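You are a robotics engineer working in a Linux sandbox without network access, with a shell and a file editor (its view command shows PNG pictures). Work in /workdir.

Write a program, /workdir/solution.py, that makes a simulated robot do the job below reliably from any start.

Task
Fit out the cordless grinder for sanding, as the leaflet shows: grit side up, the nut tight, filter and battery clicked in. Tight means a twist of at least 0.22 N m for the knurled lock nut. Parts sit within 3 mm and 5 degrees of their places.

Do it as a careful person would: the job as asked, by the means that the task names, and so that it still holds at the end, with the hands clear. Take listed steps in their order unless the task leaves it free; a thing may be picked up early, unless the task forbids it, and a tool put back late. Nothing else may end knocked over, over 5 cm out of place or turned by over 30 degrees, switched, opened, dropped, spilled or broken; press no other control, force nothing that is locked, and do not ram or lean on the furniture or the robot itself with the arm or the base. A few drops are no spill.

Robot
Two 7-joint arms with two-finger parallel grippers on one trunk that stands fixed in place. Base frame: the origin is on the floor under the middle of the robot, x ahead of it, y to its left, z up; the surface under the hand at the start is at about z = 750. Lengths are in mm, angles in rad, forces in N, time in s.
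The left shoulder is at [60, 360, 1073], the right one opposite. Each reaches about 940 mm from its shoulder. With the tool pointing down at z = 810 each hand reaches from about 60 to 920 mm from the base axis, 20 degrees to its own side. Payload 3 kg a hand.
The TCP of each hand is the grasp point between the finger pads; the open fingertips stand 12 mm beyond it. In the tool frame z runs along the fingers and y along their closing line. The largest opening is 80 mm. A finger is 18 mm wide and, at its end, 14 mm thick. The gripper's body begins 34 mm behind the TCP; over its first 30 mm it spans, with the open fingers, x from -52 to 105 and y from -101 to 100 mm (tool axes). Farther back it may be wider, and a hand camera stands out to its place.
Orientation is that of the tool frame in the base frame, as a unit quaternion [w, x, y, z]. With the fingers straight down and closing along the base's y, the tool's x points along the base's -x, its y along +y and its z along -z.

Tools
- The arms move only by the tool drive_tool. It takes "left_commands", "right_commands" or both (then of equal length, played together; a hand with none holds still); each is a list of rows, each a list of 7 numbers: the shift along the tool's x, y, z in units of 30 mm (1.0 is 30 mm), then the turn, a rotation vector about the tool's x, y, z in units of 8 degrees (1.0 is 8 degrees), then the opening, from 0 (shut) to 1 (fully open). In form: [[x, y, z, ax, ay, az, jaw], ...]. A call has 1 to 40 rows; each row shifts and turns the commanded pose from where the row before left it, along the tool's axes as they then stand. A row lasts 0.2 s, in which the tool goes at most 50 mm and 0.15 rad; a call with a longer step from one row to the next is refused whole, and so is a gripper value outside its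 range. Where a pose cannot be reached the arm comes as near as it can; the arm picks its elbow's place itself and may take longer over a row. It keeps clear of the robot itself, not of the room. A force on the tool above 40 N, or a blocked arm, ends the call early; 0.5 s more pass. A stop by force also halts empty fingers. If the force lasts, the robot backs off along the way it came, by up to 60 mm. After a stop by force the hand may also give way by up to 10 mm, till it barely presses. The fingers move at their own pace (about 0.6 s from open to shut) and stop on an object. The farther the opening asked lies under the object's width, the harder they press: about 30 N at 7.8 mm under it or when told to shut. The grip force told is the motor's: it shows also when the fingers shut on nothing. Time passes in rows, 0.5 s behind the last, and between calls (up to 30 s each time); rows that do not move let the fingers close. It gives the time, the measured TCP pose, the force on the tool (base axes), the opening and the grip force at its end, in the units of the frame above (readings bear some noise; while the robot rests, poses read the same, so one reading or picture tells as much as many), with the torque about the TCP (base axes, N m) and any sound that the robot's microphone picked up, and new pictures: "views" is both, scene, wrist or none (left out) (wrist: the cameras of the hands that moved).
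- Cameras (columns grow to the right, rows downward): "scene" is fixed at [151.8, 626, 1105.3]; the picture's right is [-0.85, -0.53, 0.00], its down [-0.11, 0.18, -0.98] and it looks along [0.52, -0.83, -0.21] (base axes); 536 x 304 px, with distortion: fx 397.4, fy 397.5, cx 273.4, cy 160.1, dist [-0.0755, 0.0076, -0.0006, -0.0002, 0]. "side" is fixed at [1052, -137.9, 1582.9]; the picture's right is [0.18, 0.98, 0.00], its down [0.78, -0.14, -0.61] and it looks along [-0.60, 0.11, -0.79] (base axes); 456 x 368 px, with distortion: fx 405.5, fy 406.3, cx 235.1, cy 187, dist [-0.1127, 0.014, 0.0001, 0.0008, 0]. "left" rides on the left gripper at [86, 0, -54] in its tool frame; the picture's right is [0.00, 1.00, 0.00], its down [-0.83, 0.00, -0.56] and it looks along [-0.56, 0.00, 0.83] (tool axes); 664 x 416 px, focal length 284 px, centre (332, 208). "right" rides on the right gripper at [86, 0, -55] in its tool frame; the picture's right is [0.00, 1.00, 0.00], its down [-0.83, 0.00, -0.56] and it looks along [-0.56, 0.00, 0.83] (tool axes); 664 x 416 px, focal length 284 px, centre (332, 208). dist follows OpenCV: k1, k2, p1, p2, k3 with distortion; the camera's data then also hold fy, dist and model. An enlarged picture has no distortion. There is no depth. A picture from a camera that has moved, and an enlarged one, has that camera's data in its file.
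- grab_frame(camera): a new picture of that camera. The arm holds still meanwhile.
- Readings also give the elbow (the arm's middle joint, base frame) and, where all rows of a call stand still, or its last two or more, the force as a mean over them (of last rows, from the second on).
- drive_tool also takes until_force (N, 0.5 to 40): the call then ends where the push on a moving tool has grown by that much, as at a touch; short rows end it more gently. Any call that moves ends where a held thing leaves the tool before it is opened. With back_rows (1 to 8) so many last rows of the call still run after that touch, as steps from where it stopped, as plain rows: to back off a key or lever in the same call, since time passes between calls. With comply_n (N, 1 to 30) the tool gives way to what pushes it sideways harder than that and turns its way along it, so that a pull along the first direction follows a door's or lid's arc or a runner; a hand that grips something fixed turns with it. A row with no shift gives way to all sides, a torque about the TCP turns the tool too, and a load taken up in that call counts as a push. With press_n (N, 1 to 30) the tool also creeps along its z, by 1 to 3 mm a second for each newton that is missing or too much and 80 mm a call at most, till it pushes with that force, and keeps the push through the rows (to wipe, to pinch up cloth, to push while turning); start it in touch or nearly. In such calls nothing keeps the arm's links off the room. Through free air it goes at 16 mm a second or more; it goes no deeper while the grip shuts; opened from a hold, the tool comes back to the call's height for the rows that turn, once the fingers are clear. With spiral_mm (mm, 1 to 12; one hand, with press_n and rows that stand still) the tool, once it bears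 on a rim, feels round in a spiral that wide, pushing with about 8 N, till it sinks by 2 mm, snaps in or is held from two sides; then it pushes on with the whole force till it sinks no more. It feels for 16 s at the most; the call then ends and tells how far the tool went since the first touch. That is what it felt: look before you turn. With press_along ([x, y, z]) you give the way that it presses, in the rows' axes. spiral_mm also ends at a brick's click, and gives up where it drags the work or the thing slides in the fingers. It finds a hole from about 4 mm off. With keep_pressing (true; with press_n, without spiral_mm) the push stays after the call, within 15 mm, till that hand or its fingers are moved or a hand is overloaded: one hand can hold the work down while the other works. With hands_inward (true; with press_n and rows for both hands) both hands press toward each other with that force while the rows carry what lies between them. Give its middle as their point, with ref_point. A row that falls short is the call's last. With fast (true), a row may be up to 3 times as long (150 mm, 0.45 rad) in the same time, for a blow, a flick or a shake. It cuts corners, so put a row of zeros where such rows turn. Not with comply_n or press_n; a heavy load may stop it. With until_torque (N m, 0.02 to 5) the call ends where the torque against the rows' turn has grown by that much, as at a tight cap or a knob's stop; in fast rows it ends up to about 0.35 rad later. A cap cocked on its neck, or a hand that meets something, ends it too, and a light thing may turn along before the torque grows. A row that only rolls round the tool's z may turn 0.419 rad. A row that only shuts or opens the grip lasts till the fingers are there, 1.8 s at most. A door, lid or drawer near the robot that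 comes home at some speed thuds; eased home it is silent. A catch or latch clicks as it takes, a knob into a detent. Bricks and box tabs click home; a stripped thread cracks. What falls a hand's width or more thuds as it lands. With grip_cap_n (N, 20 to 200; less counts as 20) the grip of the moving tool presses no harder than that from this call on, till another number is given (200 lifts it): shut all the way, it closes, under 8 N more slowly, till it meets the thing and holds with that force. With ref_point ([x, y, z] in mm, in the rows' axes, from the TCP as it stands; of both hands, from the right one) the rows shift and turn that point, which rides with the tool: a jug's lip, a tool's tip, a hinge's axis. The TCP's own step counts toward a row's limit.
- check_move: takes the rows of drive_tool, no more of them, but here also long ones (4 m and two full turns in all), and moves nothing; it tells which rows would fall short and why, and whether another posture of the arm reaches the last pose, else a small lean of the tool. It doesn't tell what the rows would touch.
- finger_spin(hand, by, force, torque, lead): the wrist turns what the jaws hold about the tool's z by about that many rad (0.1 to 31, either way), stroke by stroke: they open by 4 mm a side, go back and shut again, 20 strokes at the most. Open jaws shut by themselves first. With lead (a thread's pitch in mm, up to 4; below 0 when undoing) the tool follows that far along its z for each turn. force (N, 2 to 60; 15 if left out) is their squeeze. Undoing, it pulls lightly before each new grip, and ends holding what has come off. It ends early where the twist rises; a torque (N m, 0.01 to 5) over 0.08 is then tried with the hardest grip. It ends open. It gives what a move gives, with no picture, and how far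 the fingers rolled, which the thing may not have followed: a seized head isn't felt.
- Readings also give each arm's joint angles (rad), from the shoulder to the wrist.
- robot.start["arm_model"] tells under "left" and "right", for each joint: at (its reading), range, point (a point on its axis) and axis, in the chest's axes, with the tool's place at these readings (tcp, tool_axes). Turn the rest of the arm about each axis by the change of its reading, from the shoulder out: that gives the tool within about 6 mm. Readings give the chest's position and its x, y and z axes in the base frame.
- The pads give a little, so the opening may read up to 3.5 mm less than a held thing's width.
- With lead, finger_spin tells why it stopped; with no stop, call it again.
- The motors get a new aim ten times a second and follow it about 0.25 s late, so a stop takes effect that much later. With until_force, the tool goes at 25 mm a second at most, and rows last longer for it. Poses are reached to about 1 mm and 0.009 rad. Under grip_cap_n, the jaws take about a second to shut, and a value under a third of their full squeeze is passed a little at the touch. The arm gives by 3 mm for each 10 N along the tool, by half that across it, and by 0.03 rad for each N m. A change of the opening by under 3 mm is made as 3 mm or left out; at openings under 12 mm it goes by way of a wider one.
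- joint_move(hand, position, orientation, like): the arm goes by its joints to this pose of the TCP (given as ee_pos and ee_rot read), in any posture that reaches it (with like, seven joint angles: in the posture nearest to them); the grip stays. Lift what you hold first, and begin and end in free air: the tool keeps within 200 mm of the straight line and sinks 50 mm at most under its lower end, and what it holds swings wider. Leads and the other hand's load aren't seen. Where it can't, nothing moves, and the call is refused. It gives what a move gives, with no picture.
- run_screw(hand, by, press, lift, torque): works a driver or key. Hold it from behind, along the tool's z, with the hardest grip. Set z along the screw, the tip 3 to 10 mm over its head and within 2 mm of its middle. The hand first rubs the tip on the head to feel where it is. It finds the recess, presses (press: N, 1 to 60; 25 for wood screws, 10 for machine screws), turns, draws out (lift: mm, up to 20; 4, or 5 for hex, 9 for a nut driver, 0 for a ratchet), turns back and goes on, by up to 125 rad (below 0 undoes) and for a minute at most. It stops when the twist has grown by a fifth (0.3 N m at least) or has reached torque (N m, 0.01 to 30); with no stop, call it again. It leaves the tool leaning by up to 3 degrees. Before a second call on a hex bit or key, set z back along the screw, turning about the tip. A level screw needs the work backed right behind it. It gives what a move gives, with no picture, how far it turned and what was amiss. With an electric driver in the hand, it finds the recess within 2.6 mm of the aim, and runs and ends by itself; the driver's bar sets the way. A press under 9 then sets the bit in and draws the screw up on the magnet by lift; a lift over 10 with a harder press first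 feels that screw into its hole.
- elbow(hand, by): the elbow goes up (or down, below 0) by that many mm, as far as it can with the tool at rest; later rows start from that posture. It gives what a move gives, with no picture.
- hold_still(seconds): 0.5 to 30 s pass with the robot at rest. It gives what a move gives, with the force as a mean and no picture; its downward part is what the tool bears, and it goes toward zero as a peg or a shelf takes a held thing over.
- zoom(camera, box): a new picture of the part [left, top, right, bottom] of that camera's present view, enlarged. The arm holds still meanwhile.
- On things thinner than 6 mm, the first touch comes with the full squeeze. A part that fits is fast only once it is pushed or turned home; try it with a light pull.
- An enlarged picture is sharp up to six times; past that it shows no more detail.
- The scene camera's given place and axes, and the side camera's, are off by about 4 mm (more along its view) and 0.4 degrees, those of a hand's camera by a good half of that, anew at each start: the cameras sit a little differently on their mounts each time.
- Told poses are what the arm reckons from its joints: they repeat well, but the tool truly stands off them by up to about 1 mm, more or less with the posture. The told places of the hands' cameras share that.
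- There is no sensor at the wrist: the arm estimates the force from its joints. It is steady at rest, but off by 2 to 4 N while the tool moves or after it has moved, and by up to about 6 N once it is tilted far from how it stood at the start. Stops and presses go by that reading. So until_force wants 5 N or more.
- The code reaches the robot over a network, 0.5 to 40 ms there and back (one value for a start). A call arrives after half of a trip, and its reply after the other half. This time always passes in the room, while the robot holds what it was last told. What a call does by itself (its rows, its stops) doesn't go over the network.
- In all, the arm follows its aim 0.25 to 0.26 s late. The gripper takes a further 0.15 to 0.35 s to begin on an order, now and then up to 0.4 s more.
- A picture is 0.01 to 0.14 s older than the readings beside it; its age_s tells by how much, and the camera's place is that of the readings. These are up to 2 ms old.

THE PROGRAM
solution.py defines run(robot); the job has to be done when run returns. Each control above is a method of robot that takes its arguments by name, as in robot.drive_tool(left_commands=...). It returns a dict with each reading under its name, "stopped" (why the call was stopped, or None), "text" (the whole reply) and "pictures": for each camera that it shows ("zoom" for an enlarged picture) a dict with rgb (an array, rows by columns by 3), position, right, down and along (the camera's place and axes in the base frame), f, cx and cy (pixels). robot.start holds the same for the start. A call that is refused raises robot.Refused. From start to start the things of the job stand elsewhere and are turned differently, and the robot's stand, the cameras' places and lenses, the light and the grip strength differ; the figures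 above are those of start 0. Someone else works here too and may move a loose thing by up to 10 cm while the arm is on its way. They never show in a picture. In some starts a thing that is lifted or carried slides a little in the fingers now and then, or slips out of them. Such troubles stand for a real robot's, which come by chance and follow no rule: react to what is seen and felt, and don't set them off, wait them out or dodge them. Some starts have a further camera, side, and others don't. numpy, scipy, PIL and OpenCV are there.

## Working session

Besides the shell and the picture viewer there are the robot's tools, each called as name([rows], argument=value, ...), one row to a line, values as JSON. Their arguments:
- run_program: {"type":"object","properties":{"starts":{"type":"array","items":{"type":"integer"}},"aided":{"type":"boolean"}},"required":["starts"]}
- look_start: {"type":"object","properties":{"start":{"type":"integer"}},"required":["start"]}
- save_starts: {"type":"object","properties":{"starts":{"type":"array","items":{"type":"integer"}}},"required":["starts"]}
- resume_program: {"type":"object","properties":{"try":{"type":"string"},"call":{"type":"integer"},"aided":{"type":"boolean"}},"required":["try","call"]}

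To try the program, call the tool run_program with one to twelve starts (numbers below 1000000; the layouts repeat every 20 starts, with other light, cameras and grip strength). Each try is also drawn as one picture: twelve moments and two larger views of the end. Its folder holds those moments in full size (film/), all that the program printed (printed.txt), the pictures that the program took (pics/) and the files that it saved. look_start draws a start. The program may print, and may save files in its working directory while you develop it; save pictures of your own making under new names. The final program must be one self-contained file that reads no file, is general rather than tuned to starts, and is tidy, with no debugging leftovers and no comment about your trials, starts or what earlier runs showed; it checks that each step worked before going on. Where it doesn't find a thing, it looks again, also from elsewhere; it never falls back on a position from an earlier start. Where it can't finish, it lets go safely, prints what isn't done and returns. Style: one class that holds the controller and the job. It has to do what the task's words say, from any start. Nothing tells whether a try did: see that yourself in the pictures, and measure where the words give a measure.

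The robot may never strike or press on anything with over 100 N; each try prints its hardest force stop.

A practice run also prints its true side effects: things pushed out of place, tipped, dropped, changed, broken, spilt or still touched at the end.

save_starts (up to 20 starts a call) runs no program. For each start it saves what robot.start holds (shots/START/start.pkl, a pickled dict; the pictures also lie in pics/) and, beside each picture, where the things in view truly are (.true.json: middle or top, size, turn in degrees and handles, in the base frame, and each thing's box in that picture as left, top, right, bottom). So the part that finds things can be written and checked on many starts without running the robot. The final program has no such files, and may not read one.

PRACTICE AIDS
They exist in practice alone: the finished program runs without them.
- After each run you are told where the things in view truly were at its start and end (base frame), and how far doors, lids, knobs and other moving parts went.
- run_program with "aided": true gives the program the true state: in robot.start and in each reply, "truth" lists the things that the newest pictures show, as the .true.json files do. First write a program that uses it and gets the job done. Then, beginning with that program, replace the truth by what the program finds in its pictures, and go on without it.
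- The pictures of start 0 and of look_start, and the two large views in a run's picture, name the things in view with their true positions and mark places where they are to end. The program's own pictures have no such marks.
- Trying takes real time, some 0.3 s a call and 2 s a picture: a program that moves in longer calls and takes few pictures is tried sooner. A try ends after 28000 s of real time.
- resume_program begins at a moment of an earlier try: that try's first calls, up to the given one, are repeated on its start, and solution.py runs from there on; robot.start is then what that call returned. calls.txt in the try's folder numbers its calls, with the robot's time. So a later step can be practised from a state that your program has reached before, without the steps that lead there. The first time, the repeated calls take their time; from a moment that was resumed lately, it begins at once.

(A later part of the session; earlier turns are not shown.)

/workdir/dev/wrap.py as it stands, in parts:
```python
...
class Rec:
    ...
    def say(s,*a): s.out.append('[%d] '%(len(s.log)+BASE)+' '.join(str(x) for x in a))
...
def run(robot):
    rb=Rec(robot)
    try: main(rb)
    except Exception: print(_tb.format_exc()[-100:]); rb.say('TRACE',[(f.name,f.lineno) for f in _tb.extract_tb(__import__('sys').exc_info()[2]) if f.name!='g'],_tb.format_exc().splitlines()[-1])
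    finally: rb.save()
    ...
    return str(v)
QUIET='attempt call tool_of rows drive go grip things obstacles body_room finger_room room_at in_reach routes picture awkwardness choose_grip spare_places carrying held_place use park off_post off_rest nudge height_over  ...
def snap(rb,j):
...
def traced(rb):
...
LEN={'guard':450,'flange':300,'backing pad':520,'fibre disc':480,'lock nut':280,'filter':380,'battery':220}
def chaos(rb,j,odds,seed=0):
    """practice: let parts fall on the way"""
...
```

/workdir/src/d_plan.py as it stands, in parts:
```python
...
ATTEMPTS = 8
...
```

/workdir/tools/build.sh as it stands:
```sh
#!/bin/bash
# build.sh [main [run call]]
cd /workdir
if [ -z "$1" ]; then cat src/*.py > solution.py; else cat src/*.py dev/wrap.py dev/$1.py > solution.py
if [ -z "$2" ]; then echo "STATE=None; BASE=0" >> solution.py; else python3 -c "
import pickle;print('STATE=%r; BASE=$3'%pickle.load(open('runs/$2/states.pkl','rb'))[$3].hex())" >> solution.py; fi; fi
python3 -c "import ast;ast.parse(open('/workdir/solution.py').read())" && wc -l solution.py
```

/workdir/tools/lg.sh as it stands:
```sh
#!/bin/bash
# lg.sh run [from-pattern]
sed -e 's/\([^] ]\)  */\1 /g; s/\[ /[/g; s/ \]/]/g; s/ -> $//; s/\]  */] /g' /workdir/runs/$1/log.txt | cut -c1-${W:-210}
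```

```bash
cd /workdir && cat > dev/m_chaos3.py <<'EOF'
def main(rb):
    global ATTEMPTS; ATTEMPTS=5
    j=traced(rb); n=('fibre disc','backing pad')[int(np.sum(rb.start['pictures']['scene']['rgb']))%2]
    LEN[n]=400
    rb.say('CHAOS',chaos(rb,j,{n:1},7)); ins=j.install; print('drop',n)
    def install(part,step):
        if n in j.fitted: raise ValueError('enough')
        ins(part,step)
    j.install=install
    try: j.run()
    except ValueError as e:
        if 'enough' not in str(e): raise
        print('DONE')
EOF
sed -i "s/^QUIET='attempt /QUIET='touches attempt /" dev/wrap.py; tools/build.sh m_chaos3
```

```text
2027 solution.py
```

run_program(starts=[0,1,4,6,8,12,13,15,16,18])

```text
start 0: the program ran to its end; ended at 649 s after 281 calls; force stops 0; side effects: none; picture: runs/060_start0/film.png
truly, at the start (base frame, mm): disc guard middle [710.0, 147.0, 785.0], turned -90.0 degrees; brass inner flange middle [466.0, -22.0, 764.0], turned 73.0 degrees; rubber backing pad middle [715.0, 0.0, 803.0], turned -90.0 degrees; red fibre disc middle [715.0, -135.0, 805.0], turned -90.0 degrees; knurled lock nut middle [642.0, -319.0, 774.0], turned 103.0 degrees; orange dust filter middle [710.0, -285.0, 793.0], turned -90.0 degrees; battery pack middle [576.0, 182.0, 792.0], turned 100.0 degrees; used sanding disc middle [535.0, 405.0, 851.0], turned -90.0 degrees; grinder pad middle [535.0, 405.0, 844.0], turned to 0.0 degrees (shut 0.0, open 360.0); flat file middle [605.0, 325.0, 752.0], turned 3.0 degrees; angle grinder middle [656.0, 405.0, 786.0], turned 180.0 degrees; cordless grinder middle [604.0, -71.0, 833.0], turned -90.0 degrees; laminate chip middle [390.0, -365.0, 751.0], turned -30.0 degrees; cut-off glue bottle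 middle [575.0, 555.0, 885.0], turned -90.0 degrees; grinder kit board middle [720.0, -85.0, 785.0], turned -90.0 degrees; grinder leaflet middle [866.0, -85.0, 901.0], turned -90.0 degrees
truly, at the end (base frame, mm): disc guard middle [603.0, -156.0, 859.0], turned -80.0 degrees; brass inner flange middle [605.0, -179.0, 856.0], turned -113.0 degrees; rubber backing pad middle [605.0, -180.0, 868.0], turned 60.0 degrees; red fibre disc middle [715.0, -135.0, 805.0], turned -90.0 degrees; knurled lock nut middle [642.0, -319.0, 774.0], turned 103.0 degrees; orange dust filter middle [710.0, -285.0, 793.0], turned -90.0 degrees; battery pack middle [576.0, 182.0, 792.0], turned 103.0 degrees; cordless grinder middle [604.0, -70.0, 832.0], turned -90.0 degrees; laminate chip middle [390.0, -365.0, 751.0], turned -30.0 degrees; grinder kit board middle [720.0, -85.0, 785.0], turned -90.0 degrees; laminate chip middle [720.0, -400.0, 751.0], turned 50.0 degrees; grinder leaflet middle [866.0, -85.0, 901.0], turned -90.0 degrees
truly, parts that move: grinder pad turns from 0 (shut) to 360 (open) degrees: 0 at the start, 0 to 0 on the way, 0 at the end
drop backing pad
Fitting the backing pad: the backing pad slipped out of the fingers.
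Fitting the backing pad: the backing pad is no longer where it was.
DONE

start 1: the program ran to its end; ended at 717 s after 379 calls; force stops 0; side effects: none; picture: runs/060_start1/film.png
truly, at the start (base frame, mm): disc guard middle [688.0, 264.0, 770.0], turned 152.0 degrees; brass inner flange middle [449.0, -310.0, 754.0], turned 130.0 degrees; rubber backing pad middle [715.0, 0.0, 803.0], turned -90.0 degrees; red fibre disc middle [715.0, -135.0, 805.0], turned -90.0 degrees; knurled lock nut middle [692.0, -223.0, 774.0], turned 76.0 degrees; orange dust filter middle [710.0, -285.0, 793.0], turned -90.0 degrees; battery pack middle [572.0, 237.0, 787.0], turned 90.0 degrees; glue spreader middle [575.0, 555.0, 1021.0], turned -65.0 degrees; cordless grinder middle [604.0, -71.0, 833.0], turned -90.0 degrees; used sanding disc middle [535.0, 405.0, 851.0], turned -90.0 degrees; grinder pad middle [535.0, 405.0, 844.0], turned to 0.0 degrees (shut 0.0, open 360.0); grinder kit board middle [720.0, -85.0, 785.0], turned -90.0 degrees; cut-off glue bottle middle [575.0, 555.0, 885.0], turned -90.0 degrees; angle grinder middle [656.0, 405.0, 786.0], turned 180.0 degrees; flat file middle [605.0, 325.0, 752.0], turned 3.0 degrees; grinder switch middle [633.0, 439.0, 780.0], slid to 0.0 (shut 0.0, open 11.0)
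truly, at the end (base frame, mm): disc guard middle [606.0, -162.0, 857.0], turned -90.0 degrees; brass inner flange middle [606.0, -180.0, 856.0], turned 128.0 degrees; rubber backing pad middle [605.0, -181.0, 868.0], turned 2.0 degrees; red fibre disc middle [660.0, -59.0, 769.0], turned 167.0 degrees; knurled lock nut middle [692.0, -228.0, 774.0], turned 78.0 degrees; orange dust filter middle [710.0, -286.0, 793.0], turned -90.0 degrees; battery pack middle [573.0, 237.0, 786.0], turned 90.0 degrees; glue spreader middle [575.0, 555.0, 1021.0], turned -65.0 degrees; used sanding disc middle [535.0, 405.0, 851.0], turned -90.0 degrees; grinder pad middle [535.0, 405.0, 844.0], turned to 0.0 degrees (shut 0.0, open 360.0); cut-off glue bottle middle [575.0, 555.0, 885.0], turned -90.0 degrees; laminate chip middle [475.0, 485.0, 751.0], turned -65.0 degrees; angle grinder middle [656.0, 405.0, 786.0], turned 180.0 degrees; grinder switch middle [633.0, 439.0, 780.0], slid to 0.0 (shut 0.0, open 11.0); laminate chip middle [390.0, -365.0, 751.0], turned -30.0 degrees
truly, parts that move: grinder pad turns from 0 (shut) to 360 (open) degrees: 0 at the start, 0 to 0 on the way, 0 at the end; grinder switch slides from 0 (shut) to 11 (open) mm: 0 at the start, 0 to 0 on the way, 0 at the end
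drop fibre disc
Fitting the flange: the flange slipped out of the fingers.
Fitting the fibre disc: the fibre disc slipped out of the fingers.
Fitting the fibre disc: the fibre disc slipped out of the fingers.
Fitting the fibre disc: the right hand fell short by 30 mm.
Fitting the fibre disc: the lock nut slipped out of the fingers.
Fitting the fibre disc: there is no room to grip the fibre disc.
Trouble: the fibre disc could not be fitted.
Not in place: fibre disc, lock nut, filter, battery.

start 4: the program ran to its end; ended at 457 s after 265 calls; force stops 0; side effects: none; picture: runs/060_start4/film.png
truly, at the start (base frame, mm): disc guard middle [710.0, 147.0, 785.0], turned -90.0 degrees; brass inner flange middle [539.0, -24.0, 772.0], turned 80.0 degrees; rubber backing pad middle [715.0, 0.0, 803.0], turned -90.0 degrees; red fibre disc middle [715.0, -135.0, 805.0], turned -90.0 degrees; knurled lock nut middle [676.0, -211.0, 774.0], turned 2.0 degrees; orange dust filter middle [710.0, -285.0, 793.0], turned -90.0 degrees; battery pack middle [595.0, 251.0, 774.0], turned 80.0 degrees; used sanding disc middle [535.0, 405.0, 851.0], turned -90.0 degrees; grinder pad middle [535.0, 405.0, 844.0], turned to 0.0 degrees (shut 0.0, open 360.0); flat file middle [605.0, 325.0, 752.0], turned 3.0 degrees; cordless grinder middle [604.0, -71.0, 833.0], turned -90.0 degrees; angle grinder middle [656.0, 405.0, 786.0], turned 180.0 degrees; glue spreader middle [575.0, 555.0, 1021.0], turned -65.0 degrees; cut-off glue bottle middle [575.0, 555.0, 885.0], turned -90.0 degrees; grinder kit board middle [720.0, -85.0, 785.0], turned -90.0 degrees; grinder leaflet middle [866.0, -85.0, 901.0], turned -90.0 degrees
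truly, at the end (base frame, mm): disc guard middle [602.0, -159.0, 857.0], turned -89.0 degrees; brass inner flange middle [602.0, -178.0, 856.0], turned 50.0 degrees; rubber backing pad middle [602.0, -177.0, 868.0], turned 3.0 degrees; red fibre disc middle [660.0, -69.0, 769.0], turned -66.0 degrees; knurled lock nut middle [673.0, -208.0, 774.0], turned 2.0 degrees; orange dust filter middle [708.0, -282.0, 793.0], turned -90.0 degrees; battery pack middle [595.0, 251.0, 774.0], turned 80.0 degrees; glue spreader middle [575.0, 555.0, 1021.0], turned -65.0 degrees; used sanding disc middle [535.0, 405.0, 851.0], turned -90.0 degrees; grinder pad middle [535.0, 405.0, 844.0], turned to 0.0 degrees (shut 0.0, open 360.0); cut-off glue bottle middle [575.0, 555.0, 885.0], turned -90.0 degrees; angle grinder middle [656.0, 405.0, 786.0], turned 180.0 degrees; laminate chip middle [390.0, -365.0, 751.0], turned -30.0 degrees
truly, parts that move: grinder pad turns from 0 (shut) to 360 (open) degrees: 0 at the start, 0 to 0 on the way, 0 at the end
drop fibre disc
Fitting the fibre disc: the fibre disc slipped out of the fingers.
Fitting the fibre disc: the fibre disc is no longer where it was.
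Fitting the fibre disc: there is no room to grip the fibre disc.
Fitting the fibre disc: there is no room to grip the fibre disc.
Fitting the fibre disc: there is no room to grip the fibre disc.
Trouble: the fibre disc could not be fitted.
Not in place: fibre disc, lock nut, filter, battery.

start 6: the program ran to its end; ended at 4298 s after 1118 calls; force stops 0; side effects: none; picture: runs/060_start6/film.png
truly, at the start (base frame, mm): disc guard middle [692.0, 247.0, 771.0], turned -5.0 degrees; brass inner flange middle [537.0, 38.0, 772.0], turned -94.0 degrees; rubber backing pad middle [715.0, 0.0, 803.0], turned -90.0 degrees; red fibre disc middle [715.0, -135.0, 805.0], turned -90.0 degrees; knurled lock nut middle [676.0, -225.0, 774.0], turned 58.0 degrees; orange dust filter middle [710.0, -285.0, 793.0], turned -90.0 degrees; battery pack middle [600.0, 277.0, 778.0], turned 93.0 degrees; glue spreader middle [575.0, 555.0, 1021.0], turned -65.0 degrees; used sanding disc middle [535.0, 405.0, 851.0], turned -90.0 degrees; grinder pad middle [535.0, 405.0, 844.0], turned to 0.0 degrees (shut 0.0, open 360.0); angle grinder middle [656.0, 405.0, 786.0], turned 180.0 degrees; cut-off glue bottle middle [575.0, 555.0, 885.0], turned -90.0 degrees; grinder switch middle [633.0, 439.0, 780.0], slid to 0.0 (shut 0.0, open 11.0); flat file middle [605.0, 325.0, 752.0], turned 3.0 degrees; cordless grinder middle [604.0, -71.0, 833.0], turned -90.0 degrees; laminate chip middle [475.0, 485.0, 751.0], turned -65.0 degrees
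truly, at the end (base frame, mm): disc guard middle [606.0, -159.0, 858.0], turned -88.0 degrees; brass inner flange middle [606.0, -180.0, 856.0], turned -98.0 degrees; rubber backing pad middle [723.0, -68.0, 775.0], turned -84.0 degrees; red fibre disc middle [697.0, -73.0, 783.0], turned 104.0 degrees; knurled lock nut middle [676.0, -225.0, 774.0], turned 58.0 degrees; orange dust filter middle [710.0, -285.0, 793.0], turned -90.0 degrees; battery pack middle [600.0, 277.0, 778.0], turned 93.0 degrees; glue spreader middle [575.0, 555.0, 1021.0], turned -65.0 degrees; used sanding disc middle [535.0, 405.0, 851.0], turned -90.0 degrees; grinder pad middle [535.0, 405.0, 844.0], turned to 0.0 degrees (shut 0.0, open 360.0); cut-off glue bottle middle [575.0, 555.0, 885.0], turned -90.0 degrees; laminate chip middle [475.0, 485.0, 751.0], turned -65.0 degrees; angle grinder middle [656.0, 405.0, 786.0], turned 180.0 degrees; grinder switch middle [633.0, 439.0, 780.0], slid to 0.0 (shut 0.0, open 11.0); laminate chip middle [390.0, -365.0, 751.0], turned -30.0 degrees; laminate chip middle [490.0, 575.0, 751.0], turned 30.0 degrees
truly, parts that move: grinder pad turns from 0 (shut) to 360 (open) degrees: 0 at the start, 0 to 0 on the way, 0 at the end; grinder switch slides from 0 (shut) to 11 (open) mm: 0 at the start, 0 to 0 on the way, 0 at the end
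drop backing pad
Fitting the backing pad: the backing pad slipped out of the fingers.
Fitting the backing pad: the backing pad is not to be found.
Fitting the backing pad: the backing pad is not to be found.
Fitting the backing pad: the backing pad is not to be found.
Fitting the backing pad: the backing pad is not to be found.
Trouble: the backing pad could not be fitted.
Not in place: backing pad, fibre disc, lock nut, filter, battery.

start 8: the program ran to its end; ended at 349 s after 174 calls; force stops 0; side effects: none; picture: runs/060_start8/film.png
truly, at the start (base frame, mm): disc guard middle [710.0, 297.0, 785.0], turned -90.0 degrees; brass inner flange middle [441.0, 147.0, 754.0], turned -27.0 degrees; rubber backing pad middle [715.0, 150.0, 803.0], turned -90.0 degrees; red fibre disc middle [715.0, 15.0, 805.0], turned -90.0 degrees; knurled lock nut middle [571.0, -99.0, 774.0], turned -23.0 degrees; orange dust filter middle [710.0, -135.0, 793.0], turned -90.0 degrees; battery pack middle [652.0, 405.0, 783.0], turned 60.0 degrees; used sanding disc middle [535.0, 555.0, 851.0], turned -90.0 degrees; grinder pad middle [535.0, 555.0, 844.0], turned to 0.0 degrees (shut 0.0, open 360.0); glue spreader middle [575.0, 705.0, 1021.0], turned -65.0 degrees; cut-off glue bottle middle [575.0, 705.0, 885.0], turned -90.0 degrees; angle grinder middle [656.0, 555.0, 786.0], turned -180.0 degrees; flat file middle [605.0, 475.0, 752.0], turned 3.0 degrees; grinder switch middle [633.0, 589.0, 780.0], slid to 0.0 (shut 0.0, open 11.0); laminate chip middle [475.0, 635.0, 751.0], turned -65.0 degrees
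truly, at the end (base frame, mm): disc guard middle [605.0, -8.0, 858.0], turned -86.0 degrees; brass inner flange middle [606.0, -30.0, 856.0], turned -30.0 degrees; rubber backing pad middle [680.0, 97.0, 775.0], turned -65.0 degrees; red fibre disc middle [714.0, 14.0, 805.0], turned -79.0 degrees; knurled lock nut middle [571.0, -99.0, 774.0], turned -23.0 degrees; orange dust filter middle [710.0, -135.0, 793.0], turned -90.0 degrees; battery pack middle [651.0, 405.0, 783.0], turned 60.0 degrees; used sanding disc middle [535.0, 555.0, 851.0], turned -90.0 degrees; grinder pad middle [535.0, 555.0, 844.0], turned to 0.0 degrees (shut 0.0, open 360.0); glue spreader middle [575.0, 705.0, 1021.0], turned -65.0 degrees
truly, parts that move: grinder pad turns from 0 (shut) to 360 (open) degrees: 0 at the start, 0 to 0 on the way, 0 at the end; grinder switch slides from 0 (shut) to 11 (open) mm: 0 at the start, 0 to 0 on the way, 0 at the end
drop backing pad
Fitting the backing pad: the backing pad slipped out of the fingers.
Fitting the backing pad: the backing pad slipped out of the fingers.
Fitting the backing pad: the fingers did not get hold of the backing pad.
Trouble: the left hand fell short by 40 mm.
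Fitting the backing pad: there is no room to grip the backing pad.
Fitting the backing pad: there is no room to grip the backing pad.
Trouble: the backing pad could not be fitted.
Not in place: backing pad, fibre disc, lock nut, filter, battery.

start 12: the program ran to its end; ended at 369 s after 245 calls; force stops 0; side effects: none; picture: runs/060_start12/film.png
truly, at the start (base frame, mm): disc guard middle [580.0, 239.0, 774.0], turned 93.0 degrees; brass inner flange middle [491.0, -279.0, 772.0], turned -45.0 degrees; rubber backing pad middle [715.0, 0.0, 803.0], turned -90.0 degrees; red fibre disc middle [715.0, -135.0, 805.0], turned -90.0 degrees; knurled lock nut middle [640.0, -252.0, 774.0], turned -164.0 degrees; orange dust filter middle [710.0, -285.0, 793.0], turned -90.0 degrees; battery pack middle [565.0, 147.0, 806.0], turned -90.0 degrees; cordless grinder middle [604.0, -71.0, 833.0], turned -90.0 degrees; used sanding disc middle [535.0, 405.0, 851.0], turned -90.0 degrees; grinder pad middle [535.0, 405.0, 844.0], turned to 0.0 degrees (shut 0.0, open 360.0); flat file middle [605.0, 325.0, 752.0], turned 3.0 degrees; angle grinder middle [656.0, 405.0, 786.0], turned -180.0 degrees; glue spreader middle [575.0, 555.0, 1021.0], turned -65.0 degrees; grinder kit board middle [720.0, -85.0, 785.0], turned -90.0 degrees; cut-off glue bottle middle [575.0, 555.0, 885.0], turned -90.0 degrees; laminate chip middle [720.0, -400.0, 751.0], turned 50.0 degrees
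truly, at the end (base frame, mm): disc guard middle [605.0, -161.0, 857.0], turned -90.0 degrees; brass inner flange middle [606.0, -179.0, 856.0], turned -53.0 degrees; rubber backing pad middle [604.0, -180.0, 868.0], turned 27.0 degrees; red fibre disc middle [715.0, -135.0, 805.0], turned -90.0 degrees; knurled lock nut middle [640.0, -252.0, 774.0], turned -164.0 degrees; orange dust filter middle [710.0, -285.0, 793.0], turned -90.0 degrees; battery pack middle [565.0, 147.0, 806.0], turned -90.0 degrees; cordless grinder middle [604.0, -70.0, 832.0], turned -90.0 degrees; laminate chip middle [390.0, -365.0, 751.0], turned -30.0 degrees; grinder kit board middle [720.0, -85.0, 785.0], turned -90.0 degrees; laminate chip middle [720.0, -400.0, 751.0], turned 50.0 degrees; grinder leaflet middle [866.0, -85.0, 901.0], turned -90.0 degrees
truly, parts that move: grinder pad turns from 0 (shut) to 360 (open) degrees: 0 at the start, 0 to 0 on the way, 0 at the end; spindle lock button slides from 0 (shut) to 4 (open) mm: -0 at the start, -0 to -0 on the way, -0 at the end
drop backing pad
Fitting the guard: the guard is no longer where it was.
Fitting the backing pad: the backing pad slipped out of the fingers.
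DONE

start 13: the program ran to its end; ended at 261 s after 177 calls; force stops 0; side effects: none; picture: runs/060_start13/film.png
truly, at the start (base frame, mm): disc guard middle [710.0, 247.0, 785.0], turned -90.0 degrees; brass inner flange middle [438.0, -175.0, 754.0], turned 7.0 degrees; rubber backing pad middle [715.0, 100.0, 803.0], turned -90.0 degrees; red fibre disc middle [715.0, -35.0, 805.0], turned -90.0 degrees; knurled lock nut middle [620.0, -162.0, 774.0], turned -69.0 degrees; orange dust filter middle [710.0, -185.0, 792.0], turned -90.0 degrees; battery pack middle [565.0, 247.0, 806.0], turned -90.0 degrees; used sanding disc middle [535.0, 505.0, 851.0], turned -90.0 degrees; grinder pad middle [535.0, 505.0, 844.0], turned to 0.0 degrees (shut 0.0, open 360.0); cordless grinder middle [604.0, 29.0, 833.0], turned -90.0 degrees; angle grinder middle [656.0, 505.0, 786.0], turned 180.0 degrees; flat file middle [605.0, 425.0, 752.0], turned 3.0 degrees; grinder switch middle [633.0, 539.0, 780.0], slid to 0.0 (shut 0.0, open 11.0); cut-off glue bottle middle [575.0, 655.0, 885.0], turned -90.0 degrees; laminate chip middle [720.0, -300.0, 751.0], turned 50.0 degrees; grinder kit board middle [720.0, 15.0, 785.0], turned -90.0 degrees
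truly, at the end (base frame, mm): disc guard middle [605.0, -61.0, 857.0], turned -90.0 degrees; brass inner flange middle [605.0, -79.0, 856.0], turned 7.0 degrees; rubber backing pad middle [605.0, -80.0, 868.0], turned 29.0 degrees; red fibre disc middle [715.0, -35.0, 805.0], turned -90.0 degrees; knurled lock nut middle [620.0, -162.0, 774.0], turned -69.0 degrees; orange dust filter middle [710.0, -185.0, 793.0], turned -90.0 degrees; battery pack middle [565.0, 247.0, 806.0], turned -90.0 degrees; cordless grinder middle [604.0, 30.0, 832.0], turned -90.0 degrees; laminate chip middle [390.0, -265.0, 751.0], turned -30.0 degrees; grinder kit board middle [720.0, 15.0, 785.0], turned -90.0 degrees; laminate chip middle [720.0, -300.0, 751.0], turned 50.0 degrees; grinder leaflet middle [866.0, 15.0, 901.0], turned -90.0 degrees
truly, parts that move: grinder pad turns from 0 (shut) to 360 (open) degrees: 0 at the start, 0 to 0 on the way, 0 at the end; grinder switch slides from 0 (shut) to 11 (open) mm: 0 at the start, 0 to 0 on the way, 0 at the end
drop backing pad
Fitting the backing pad: the backing pad slipped out of the fingers.
DONE

start 15: the program ran to its end; ended at 401 s after 243 calls; force stops 0; side effects: none; picture: runs/060_start15/film.png
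truly, at the start (base frame, mm): disc guard middle [662.0, 292.0, 774.0], turned -92.0 degrees; brass inner flange middle [493.0, -62.0, 754.0], turned -47.0 degrees; rubber backing pad middle [765.0, 50.0, 803.0], turned -90.0 degrees; red fibre disc middle [765.0, -85.0, 805.0], turned -90.0 degrees; knurled lock nut middle [660.0, -250.0, 774.0], turned -90.0 degrees; orange dust filter middle [760.0, -235.0, 793.0], turned -90.0 degrees; battery pack middle [654.0, 188.0, 792.0], turned -159.0 degrees; used sanding disc middle [585.0, 455.0, 851.0], turned -90.0 degrees; grinder pad middle [585.0, 455.0, 844.0], turned to 0.0 degrees (shut 0.0, open 360.0); cordless grinder middle [654.0, -21.0, 833.0], turned -90.0 degrees; flat file middle [655.0, 375.0, 752.0], turned 3.0 degrees; glue spreader middle [625.0, 605.0, 1021.0], turned -65.0 degrees; angle grinder middle [706.0, 455.0, 786.0], turned 180.0 degrees; grinder kit board middle [770.0, -35.0, 785.0], turned -90.0 degrees; laminate chip middle [770.0, -350.0, 751.0], turned 50.0 degrees; grinder leaflet middle [916.0, -35.0, 901.0], turned -90.0 degrees
truly, at the end (base frame, mm): disc guard middle [655.0, -109.0, 858.0], turned -94.0 degrees; brass inner flange middle [656.0, -130.0, 856.0], turned -54.0 degrees; rubber backing pad middle [656.0, -129.0, 868.0], turned 9.0 degrees; red fibre disc middle [654.0, -130.0, 876.0], turned -72.0 degrees; knurled lock nut middle [660.0, -250.0, 774.0], turned -90.0 degrees; orange dust filter middle [760.0, -235.0, 793.0], turned -90.0 degrees; battery pack middle [655.0, 188.0, 792.0], turned -159.0 degrees; cordless grinder middle [654.0, -20.0, 832.0], turned -90.0 degrees; grinder kit board middle [770.0, -35.0, 785.0], turned -90.0 degrees; laminate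 chip middle [440.0, -315.0, 751.0], turned -30.0 degrees; laminate chip middle [770.0, -350.0, 751.0], turned 50.0 degrees; grinder leaflet middle [916.0, -35.0, 901.0], turned -90.0 degrees
truly, parts that move: grinder pad turns from 0 (shut) to 360 (open) degrees: 0 at the start, 0 to 0 on the way, 0 at the end; grinder switch slides from 0 (shut) to 11 (open) mm: 0 at the start, 0 to 0 on the way, 0 at the end
drop fibre disc
Fitting the fibre disc: the fibre disc slipped out of the fingers.
DONE

start 16: the program ran to its end; ended at 434 s after 245 calls; force stops 0; side effects: none; picture: runs/060_start16/film.png
truly, at the start (base frame, mm): disc guard middle [723.0, 222.0, 785.0], turned -156.0 degrees; brass inner flange middle [568.0, -171.0, 772.0], turned -61.0 degrees; rubber backing pad middle [765.0, 50.0, 803.0], turned -90.0 degrees; red fibre disc middle [765.0, -85.0, 805.0], turned -90.0 degrees; knurled lock nut middle [641.0, -216.0, 774.0], turned 93.0 degrees; orange dust filter middle [760.0, -235.0, 792.0], turned -90.0 degrees; battery pack middle [615.0, 197.0, 806.0], turned -90.0 degrees; used sanding disc middle [585.0, 455.0, 851.0], turned -90.0 degrees; grinder pad middle [585.0, 455.0, 844.0], turned to 0.0 degrees (shut 0.0, open 360.0); glue spreader middle [625.0, 605.0, 1021.0], turned -65.0 degrees; cordless grinder middle [654.0, -21.0, 833.0], turned -90.0 degrees; flat file middle [655.0, 375.0, 752.0], turned 3.0 degrees; angle grinder middle [706.0, 455.0, 786.0], turned 180.0 degrees; cut-off glue bottle middle [625.0, 605.0, 885.0], turned -90.0 degrees; laminate chip middle [525.0, 535.0, 751.0], turned -65.0 degrees; grinder kit board middle [770.0, -35.0, 785.0], turned -90.0 degrees
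truly, at the end (base frame, mm): disc guard middle [655.0, -111.0, 857.0], turned -90.0 degrees; brass inner flange middle [655.0, -129.0, 856.0], turned -53.0 degrees; rubber backing pad middle [655.0, -129.0, 868.0], turned 94.0 degrees; red fibre disc middle [772.0, -117.0, 794.0], turned -95.0 degrees; knurled lock nut middle [641.0, -216.0, 774.0], turned 93.0 degrees; orange dust filter middle [760.0, -235.0, 793.0], turned -90.0 degrees; battery pack middle [615.0, 197.0, 806.0], turned -90.0 degrees; cordless grinder middle [654.0, -20.0, 832.0], turned -90.0 degrees; laminate chip middle [440.0, -315.0, 751.0], turned -30.0 degrees; grinder kit board middle [770.0, -35.0, 785.0], turned -90.0 degrees; laminate chip middle [770.0, -350.0, 751.0], turned 50.0 degrees; grinder leaflet middle [922.0, -37.0, 901.0], turned -90.0 degrees
truly, parts that move: grinder pad turns from 0 (shut) to 360 (open) degrees: 0 at the start, 0 to 0 on the way, 0 at the end
drop backing pad
Fitting the backing pad: the backing pad slipped out of the fingers.
Fitting the backing pad: the backing pad slipped out of the fingers.
Fitting the backing pad: there is no room to grip the backing pad.
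DONE

start 18: the program ran to its end; ended at 258 s after 155 calls; force stops 0; side effects: none; picture: runs/060_start18/film.png
truly, at the start (base frame, mm): disc guard middle [760.0, 347.0, 785.0], turned -90.0 degrees; brass inner flange middle [510.0, 68.0, 754.0], turned -55.0 degrees; rubber backing pad middle [765.0, 200.0, 803.0], turned -90.0 degrees; red fibre disc middle [765.0, 65.0, 805.0], turned -90.0 degrees; knurled lock nut middle [632.0, -64.0, 774.0], turned -170.0 degrees; orange dust filter middle [760.0, -85.0, 793.0], turned -90.0 degrees; battery pack middle [658.0, 362.0, 792.0], turned 166.0 degrees; cordless grinder middle [654.0, 129.0, 833.0], turned -90.0 degrees; used sanding disc middle [585.0, 605.0, 851.0], turned -90.0 degrees; grinder pad middle [585.0, 605.0, 844.0], turned to 0.0 degrees (shut 0.0, open 360.0); grinder kit board middle [770.0, 115.0, 785.0], turned -90.0 degrees; laminate chip middle [770.0, -200.0, 751.0], turned 50.0 degrees
truly, at the end (base frame, mm): disc guard middle [655.0, 39.0, 857.0], turned -90.0 degrees; brass inner flange middle [578.0, 44.0, 772.0], turned -67.0 degrees; rubber backing pad middle [765.0, 200.0, 803.0], turned -90.0 degrees; red fibre disc middle [765.0, 65.0, 805.0], turned -90.0 degrees; knurled lock nut middle [564.0, 299.0, 774.0], turned -106.0 degrees; orange dust filter middle [760.0, -85.0, 793.0], turned -90.0 degrees; battery pack middle [658.0, 362.0, 792.0], turned 168.0 degrees; used sanding disc middle [585.0, 605.0, 851.0], turned -90.0 degrees; grinder pad middle [585.0, 605.0, 844.0], turned to 0.0 degrees (shut 0.0, open 360.0); glue spreader middle [625.0, 755.0, 1021.0], turned -65.0 degrees
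truly, parts that move: grinder pad turns from 0 (shut) to 360 (open) degrees: 0 at the start, 0 to 0 on the way, 0 at the end
drop backing pad
Fitting the flange: the flange slipped out of the fingers.
Fitting the flange: the lock nut slipped out of the fingers.
Fitting the flange: there is no room to grip the flange.
Fitting the flange: there is no room to grip the flange.
Fitting the flange: there is no room to grip the flange.
Trouble: the flange could not be fitted.
Not in place: flange, backing pad, fibre disc, lock nut, filter, battery.
```

```bash
cd /workdir && ls && cat tools/build.sh && wc -l src/*.py && W=200 tools/lg.sh 060_start18 | head -120
```

```text
dev
pics
runs
shots
solution.py
src
start0
tools
#!/bin/bash
# build.sh [main [run call]]
cd /workdir
if [ -z "$1" ]; then cat src/*.py > solution.py; else cat src/*.py dev/wrap.py dev/$1.py > solution.py
if [ -z "$2" ]; then echo "STATE=None; BASE=0" >> solution.py; else python3 -c "
import pickle;print('STATE=%r; BASE=$3'%pickle.load(open('runs/$2/states.pkl','rb'))[$3].hex())" >> solution.py; fi; fi
python3 -c "import ast;ast.parse(open('/workdir/solution.py').read())" && wc -l solution.py
  217 src/a_geom.py
  179 src/b_models.py
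  355 src/c_vision.py
  135 src/d_plan.py
  996 src/e_job.py
 1882 total
[0] CHAOS {'backing pad': 152.58378367309734}
[0] run -> (558s)
[0] set_up -> (7s)
[1] * left [539.6 189.1 1110.1] F [-0.6 0.7 0.1] o 79.9 
[4] * right [540.2 -189.9 1110.3] F [-1.9 0.5 -1.8] o 79.9 
[6] survey -> (301s)
[6] look_at [20. 370. 0.] -> view (5s)
[6] travel <[400. -550. 1150.] [0. 180. 0.]> -> 2 calls room 25 j [0. -0.6 -0.4 2.4 -0.2 1.3 -0.3]
[8] travel <[652.1 388.8 1006.7] [-0. -161. -0.]> -> 2 calls room 25 j [-0.1 0.4 0. 1.6 -0. 1.4 -0.]
[10] sight_kit -> moved [0.1 -0.54 0.29] kit <[654.6 18.4 768.4] [-0. 0. -0.1]> s0.86 n593
[11] sight fibre disc -> True <[109.9 45.6 35.9] [-0.1 -0.1 -0.]> m0.95 n175
[12] search guard view -> <[105.4 310.6 -0.4] [-0.5 -0. -0.1]> (91s)
[12] examine guard <[-38. 211.6 124.5] [-75.1 59. -58.]> -> {part=guard place=<[-49.5 234.2 112.1] [-68.8 60.1 -78.6]> merit=0.64} (17s)
[13] examine guard <[4.6 334.9 32.9] [-44.9 -174. -0.4]> -> {part=guard place=<[25.9 372.5 56.4] [-42.8 -124.3 122.5]> merit=0.57} (12s)
[14] examine guard <[105.9 309.7 -0.5] [-0.2 -0.3 -0.1]> -> {part=guard place=<[105.4 310.6 -0.4] [-0.5 -0. -0.1]> merit=0.95} (16s)
[15] search battery view -> <[3.8 342.4 19.1] [-58.2 84.2 -84.5]> (45s)
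[15] examine battery <[3.7 342.4 20.] [-57.7 84.3 -85.4]> -> {part=battery place=<[3.8 342.4 19.1] [-58.2 84.2 -84.5]> merit=0.98} (13s)
[16] search filter view -> None (22s)
[16] search lock nut view -> None (54s)
[16] examine lock nut <[62.1 35.4 18.2] [-60.1 35.7 -0.6]> -> {part=lock nut place=<[63.4 34.9 18.2] [-71.5 24. 11.8]> merit=0.42} (10s)
[17] examine lock nut <[49.8 181.4 46.1] [-0.6 69.9 0.4]> -> {part=lock nut place=<[47. 188.7 57.3] [-7.3 67.3 2.9]> merit=0.44} (5s)
[18] examine lock nut <[-11.4 212.8 65.6] [-80.4 -0.2 0.2]> -> {part=lock nut place=<[-17.3 221.9 73.7] [0.1 -0.1 -0.]> merit=0.44} (5s)
[19] examine lock nut <[-135.3 358.3 0.8] [0. -79.8 0.]> -> {part=lock nut place=<[-138.8 366.7 0.2] [0.1 -78.4 0.]> merit=0.29} (5s)
[20] examine lock nut <[26.1 220. 74.5] [-0.2 -0.1 0.]> -> {part=lock nut place=<[24.4 214.3 67.1] [-70.2 -0.6 0.4]> merit=0.39}
[21] examine lock nut <[24.3 89.2 76.3] [0.1 -0.1 0.]> -> {part=lock nut place=<[33.6 99.6 64.3] [-0.4 70. 0.3]> merit=0.38} (5s)
[22] search flange view -> <[-145.2 48.7 -13.6] [0.3 -0.2 0.]> (14s)
[22] examine flange <[-145.2 47.9 -13.7] [0.1 -0. 0.]> -> {part=flange place=<[-145.2 48.7 -13.6] [0.3 -0.2 0.]> merit=0.97} (4s)
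[23] look_at [-20. -90. 0.] -> view (9s)
[23] travel <[400. 390. 1150.] [0. 180. 0.]> -> 2 calls room 25 j [-0.1 -0.7 -0. 2.5 -0. 1.3 -0.1]
[25] travel <[611.6 -71.6 1007.4] [-0. -161. -0.]> -> 3 calls room 25 j [0.4 0.5 0.1 1.5 0.1 1.4 0.4] (5s)
[28] sight_kit -> moved [-0.64 1.6 0.72] kit <[654.4 18.8 768.7] [-0.3 -0. -0.2]> s0.79 n689
[29] sight flange -> True <[-144.6 48.3 -13.7] [-0.5 -0.5 -0.]> m0.97 n115
[30] sight backing pad -> True <[109.5 180.4 28.] [0.2 0.2 0.]> m0.95 n147
[31] search filter view -> <[105.3 -103.7 -2.2] [0.3 0.2 0.3]> (9s)
[31] examine filter <[104.8 -104. -1.] [0. -0.1 0.7]> -> {part=filter place=<[105.3 -103.7 -2.2] [0.3 0.2 0.3]> merit=0.97} (5s)
[32] search lock nut view -> None (32s)
[32] examine lock nut <[-21.9 -82.7 5.9] [-0.1 -0.1 0.]> -> {part=lock nut place=<[-23.2 -83.2 6.3] [0.1 0.1 -0.]> merit=0.78}
[33] examine lock nut <[-9.9 -8.9 107.2] [43.4 -67.4 3.2]> -> {part=lock nut place=<[-11.7 -10.9 101.8] [51.4 -47.4 -10.7]> merit=0.61} (4s)
[34] examine lock nut <[-3.7 31.5 85.8] [-51. -0. 0.]> -> {part=lock nut place=<[-5.7 31.1 88.1] [-60.5 -0. 0.4]> merit=0.55}
[35] examine lock nut <[-149. -215.5 -12.] [0.1 0. 0.]> -> {part=lock nut place=<[-135.4 -218. -1.7] [40.1 6.6 4.6]> merit=0.24} (4s)
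[36] examine lock nut <[13.4 -212.6 0.5] [70.1 -1.3 -0.9]> -> {part=lock nut place=<[12.9 -212.9 0.4] [69.9 0.1 0.1]> merit=0.44}
[37] examine lock nut <[-136.9 75.6 1.2] [1.8 -79.5 1.5]> -> {part=lock nut place=<[-138.7 77.1 0.4] [-1.7 -82.1 -1.]> merit=0.44}
[38] look_at [-60. 120. 0.] -> view (8s)
[38] travel <[400. -550. 1150.] [0. 180. 0.]> -> 3 calls room 25 j [-0. -0.6 -0.4 2.4 -0.2 1.3 -0.3] (5s)
[41] travel <[571.8 139. 1006.9] [-0. -161. -0.]> -> 2 calls room 25 j [0.1 0.3 0.3 1.8 0.1 1.3 0.4]
[43] sight_kit -> moved [0.1 -0.38 -0.78] kit <[654.7 19.2 767.6] [-0.1 -0.1 -0.1]> s0.87 n701
[44] sight flange -> True <[-144.9 47.8 -13.3] [-1. -0.4 -0.]> m0.97 n124
[45] sight backing pad -> True <[110. 179.8 28.5] [-0. 0. 0.]> m0.94 n207
[46] sight fibre disc -> True <[111.4 44.4 35.6] [0.1 0.5 -0.]> m0.91 n196
[47] search lock nut view -> <[-22.8 -84.2 6.2] [-0. -0. -0.]> (6s)
[47] examine lock nut <[-23.5 -83.7 6.] [-0.1 0. -0.]> -> {part=lock nut place=<[-22.8 -84.2 6.2] [-0. -0. -0.]> merit=0.95}
[48] install guard -> (50s)
[48] is_fitted guard -> False
[48] fit_guard guard -> (48s)
[48] fetch guard -> <[0. 0. 72.] [0. 0. 0.]> (14s)
[48] approach guard -> {hand=left grip={pose=<[-0. 55. 26.3] [0. 180. 0.]> width=4 cost=0.00 fits=True} opening=18 target=<[0. 0. 72.] [0. 0. 0.]>} (9s)
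[48] plan_fitting guard -> {hand=left grip={pose=<[-0. 55. 26.3] [0. 180. 0.]> width=4 cost=0.00 fits=True} opening=18 target=<[0. 0. 72.] [0. 0. 0.]>}
[48] travel <[760.8 385.3 837.4] [0.3 179.9 -0.9]> -> 2 calls room 25 j [-0.1 0.8 0.1 1.6 -0.1 0.8 0.]
[50] sight_kit -> moved [0. 0. 0.] kit <[654.7 19.2 767.6] [-0.1 -0.1 -0.1]> s0.99 n48
[51] sight guard -> True <[104.8 310.2 1.] [-0.2 0.1 0.]> m0.96 n522
[53] * left [105.4 365.6 70.9] F [-1. -0.8 -0.5] o 17.6 
[54] * left {'until_force': 9} [105.3 365.7 27.1] F [-1. 0.5 2.8] o 17.6 
[54] take guard {hand=left grip={pose=<[-0. 55. 26.3] [0. 180. 0.]> width=4 cost=0.00 fits=True} opening=18 target=<[0. 0. 72.] [0. 0. 0.]>} -> (5s)
[55] * left [105.1 365.1 26.4] F [-2.5 -0.1 2.] o 4.1 
[56] * left {'until_force': 15} [104.7 365.4 51.5] F [-2. -0.2 -2.6] o 4.1 
[56] sight_held -> in hand <[0.1 -55.6 25.8] [0.4 179.9 -0.7]> at <[104.6 309.6 26.] [0.1 0.1 0.2]> m0.76
[57] lower guard <[0. 0. 72.] [0. 0. 0.]> 2 -> (26s)
[57] travel <[655. 75.4 908.9] [-0.6 -180. 0.9]> -> 4 calls room 16 j [0.3 0.5 0.2 1.8 -0.1 0.8 0.5] (9s)
[61] sight_held -> in hand <[0.3 -55.8 25.5] [-0.2 -179.9 0.7]> at <[-1.3 -0.8 116.6] [-0.2 0.1 -0.1]> m0.78
[62] sight_kit view -> moved [0.21 0.07 0.33] kit <[654.6 19.2 768.] [-0.2 0. -0.2]> s0.85 n768
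[63] line_up <[0. 0. 72.] [0. 0. 0.]> 16 -> (6s)
[64] * left {'until_force': 15} [0.2 56.1 112.8] F [-1.9 0.2 0.] o 4.1 
[64] sight_held -> in hand <[-0.2 -55.7 25.5] [0.3 179.9 -0.9]> at <[0.2 0. 88.] [-0.2 0.1 0.1]> m0.82
[65] sight_kit view -> moved [0.12 0.05 0.22] kit <[654.8 19.3 768.2] [-0.2 0. -0.2]> s0.85 n701
[68] * left {'until_force': 7} [0.7 56.5 97.1] F [-0.2 0.7 0.2] o 4.1 
[68] sight_held -> in hand <[0.3 -55.7 25.3] [0.2 180. -0.6]> at <[0.2 0.5 72.3] [-0.2 0.2 -0.]> m0.82
[70] * left {'until_force': 7} [0.3 56.8 96.9] F [1.3 -4.7 -0.6] o 4.1 
[70] release
[70] back_off
[71] * left [0.4 56.8 96.9] F [-0.3 0.4 0.6] o 18.1 
[72] inspect guard -> <[0.3 1.3 71.9] [-0.1 0.1 0.4]>
[73] is_fitted guard -> True
[73] keep_guard_level -> (5s)
[73] look_at [0. 0. 72.] 250 -> view
[73] travel <[624.8 19.5 999.1] [-0. -171. -0.]> -> 2 calls room 25 j [0.3 0.5 0.2 1.6 -0. 1.2 0.6]
[76] * left [-29.7 0.2 231.] F [-2. 1.6 0.1] o 79.9 
[76] sight_kit -> moved [-0.04 0.14 -0.43] kit <[654.9 19.4 767.8] [-0.2 -0. -0.1]> s0.86 n672
[77] inspect guard -> <[0.6 0.8 72.] [-0.4 0. 0.3]>
[78] install flange !! the flange could not be fitted
[78] is_fitted flange -> False
[78] slide_on flange !! the flange slipped out of the fingers
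[78] fetch flange -> <[0. 0. 88.5] [0. 0. 0.]> (10s)
[78] approach flange -> {hand=left grip={pose=<[-0. 0. 9.] [0. 180. 0.]> width=30 cost=0.00 fits=True} opening=44 target=<[0. 0. 88.5] [0. 0. 0.]>} (6s)
[78] plan_fitting flange -> {hand=left grip={pose=<[-0. 0. 9.] [0. 180. 0.]> width=30 cost=0.00 fits=True} opening=44 target=<[0. 0. 88.5] [0. 0. 0.]>}
[78] travel <[509.6 68.6 808.2] [0.2 179.5 -1.9]> -> 2 calls room 25 j [0.4 0.4 0.2 2.3 -0.1 0.4 0.7]
[80] sight_kit -> moved [-0.43 0.03 0.4] kit <[654.4 19.3 768.1] [-0.1 -0. -0.2]> s0.77 n156
[81] sight flange -> True <[-144.6 47.8 -13.5] [-0.8 0.2 -0.]> m0.96 n130
[83] * left [-144.4 47.8 39.6] F [-1.2 -0.2 0.3] o 44.0 
[84] * left {'until_force': 9} [-144.6 48.6 -4.4] F [-1.3 0.2 2.6] o 44.0 
[84] take flange {hand=left grip={pose=<[-0. 0. 9.] [0. 180. 0.]> width=30 cost=0.00 fits=True} opening=44 target=<[0. 0. 88.5] [0. 0. 0.]>} -> (5s)
[85] * left [-144.5 48.6 -4.3] F [-1.3 0.3 2.6] o 28.7 
[86] * left {'until_force': 15} [-145.1 48.4 20.5] F [-0.5 -1. -1.7] o 28.7 
[86] sight_held -> in hand <[1. -0.1 8.9] [0.1 -179.3 1.2]> at <[-146.1 48.1 11.6] [-0.2 0.8 -0.]> m0.97
[87] lower flange <[0. 0. 88.5] [0. 0. 0.]> 2 !! the flange slipped out of the fingers
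[87] travel <[655.3 20. 918.5] [0.2 179.3 -1.5]> !! the flange slipped out of the fingers
[90] recover
[90] find flange -> (15s)
[90] survey [-52.06 17.13 151.44] -> (15s)
[90] look_at [-52.06 17.13 0.] -> view
[90] travel <[579.5 36.6 1007.] [-0. -161. -0.]> -> 2 calls room 25 j [0.3 0.4 0.3 1.6 0.1 1.4 0.5]
[92] * left [-74.5 16.2 239.2] F [-1.2 0.6 -0.3] o 0.0 
[93] * left [-74.7 16.2 239.1] F [-1.5 1. -0.6] o 79.9 
[93] sight_kit -> moved [-0.08 0.24 -0.22] kit <[654.8 19.3 768.1] [-0.2 -0.1 -0.2]> s0.85 n730
[94] sight lock nut -> True <[-23.3 -84.4 6.3] [-0.2 -0.7 0.]> m0.92 n139
[95] sight filter -> True <[106.9 -106.7 -2.4] [-0.7 -0.1 0.3]> m0.88 n192
[96] search flange view -> <[-76.2 24. 4.4] [3. -14.7 0.4]> (10s)
[96] examine flange <[-76.7 23.7 4.3] [-0. -0.3 0.]> -> {part=flange place=<[-76.2 24. 4.4] [3. -14.7 0.4]> merit=0.94} (6s)
[97] is_fitted flange -> False
[97] slide_on flange !! the lock nut slipped out of the fingers
[97] fetch flange !! the lock nut slipped out of the fingers
```

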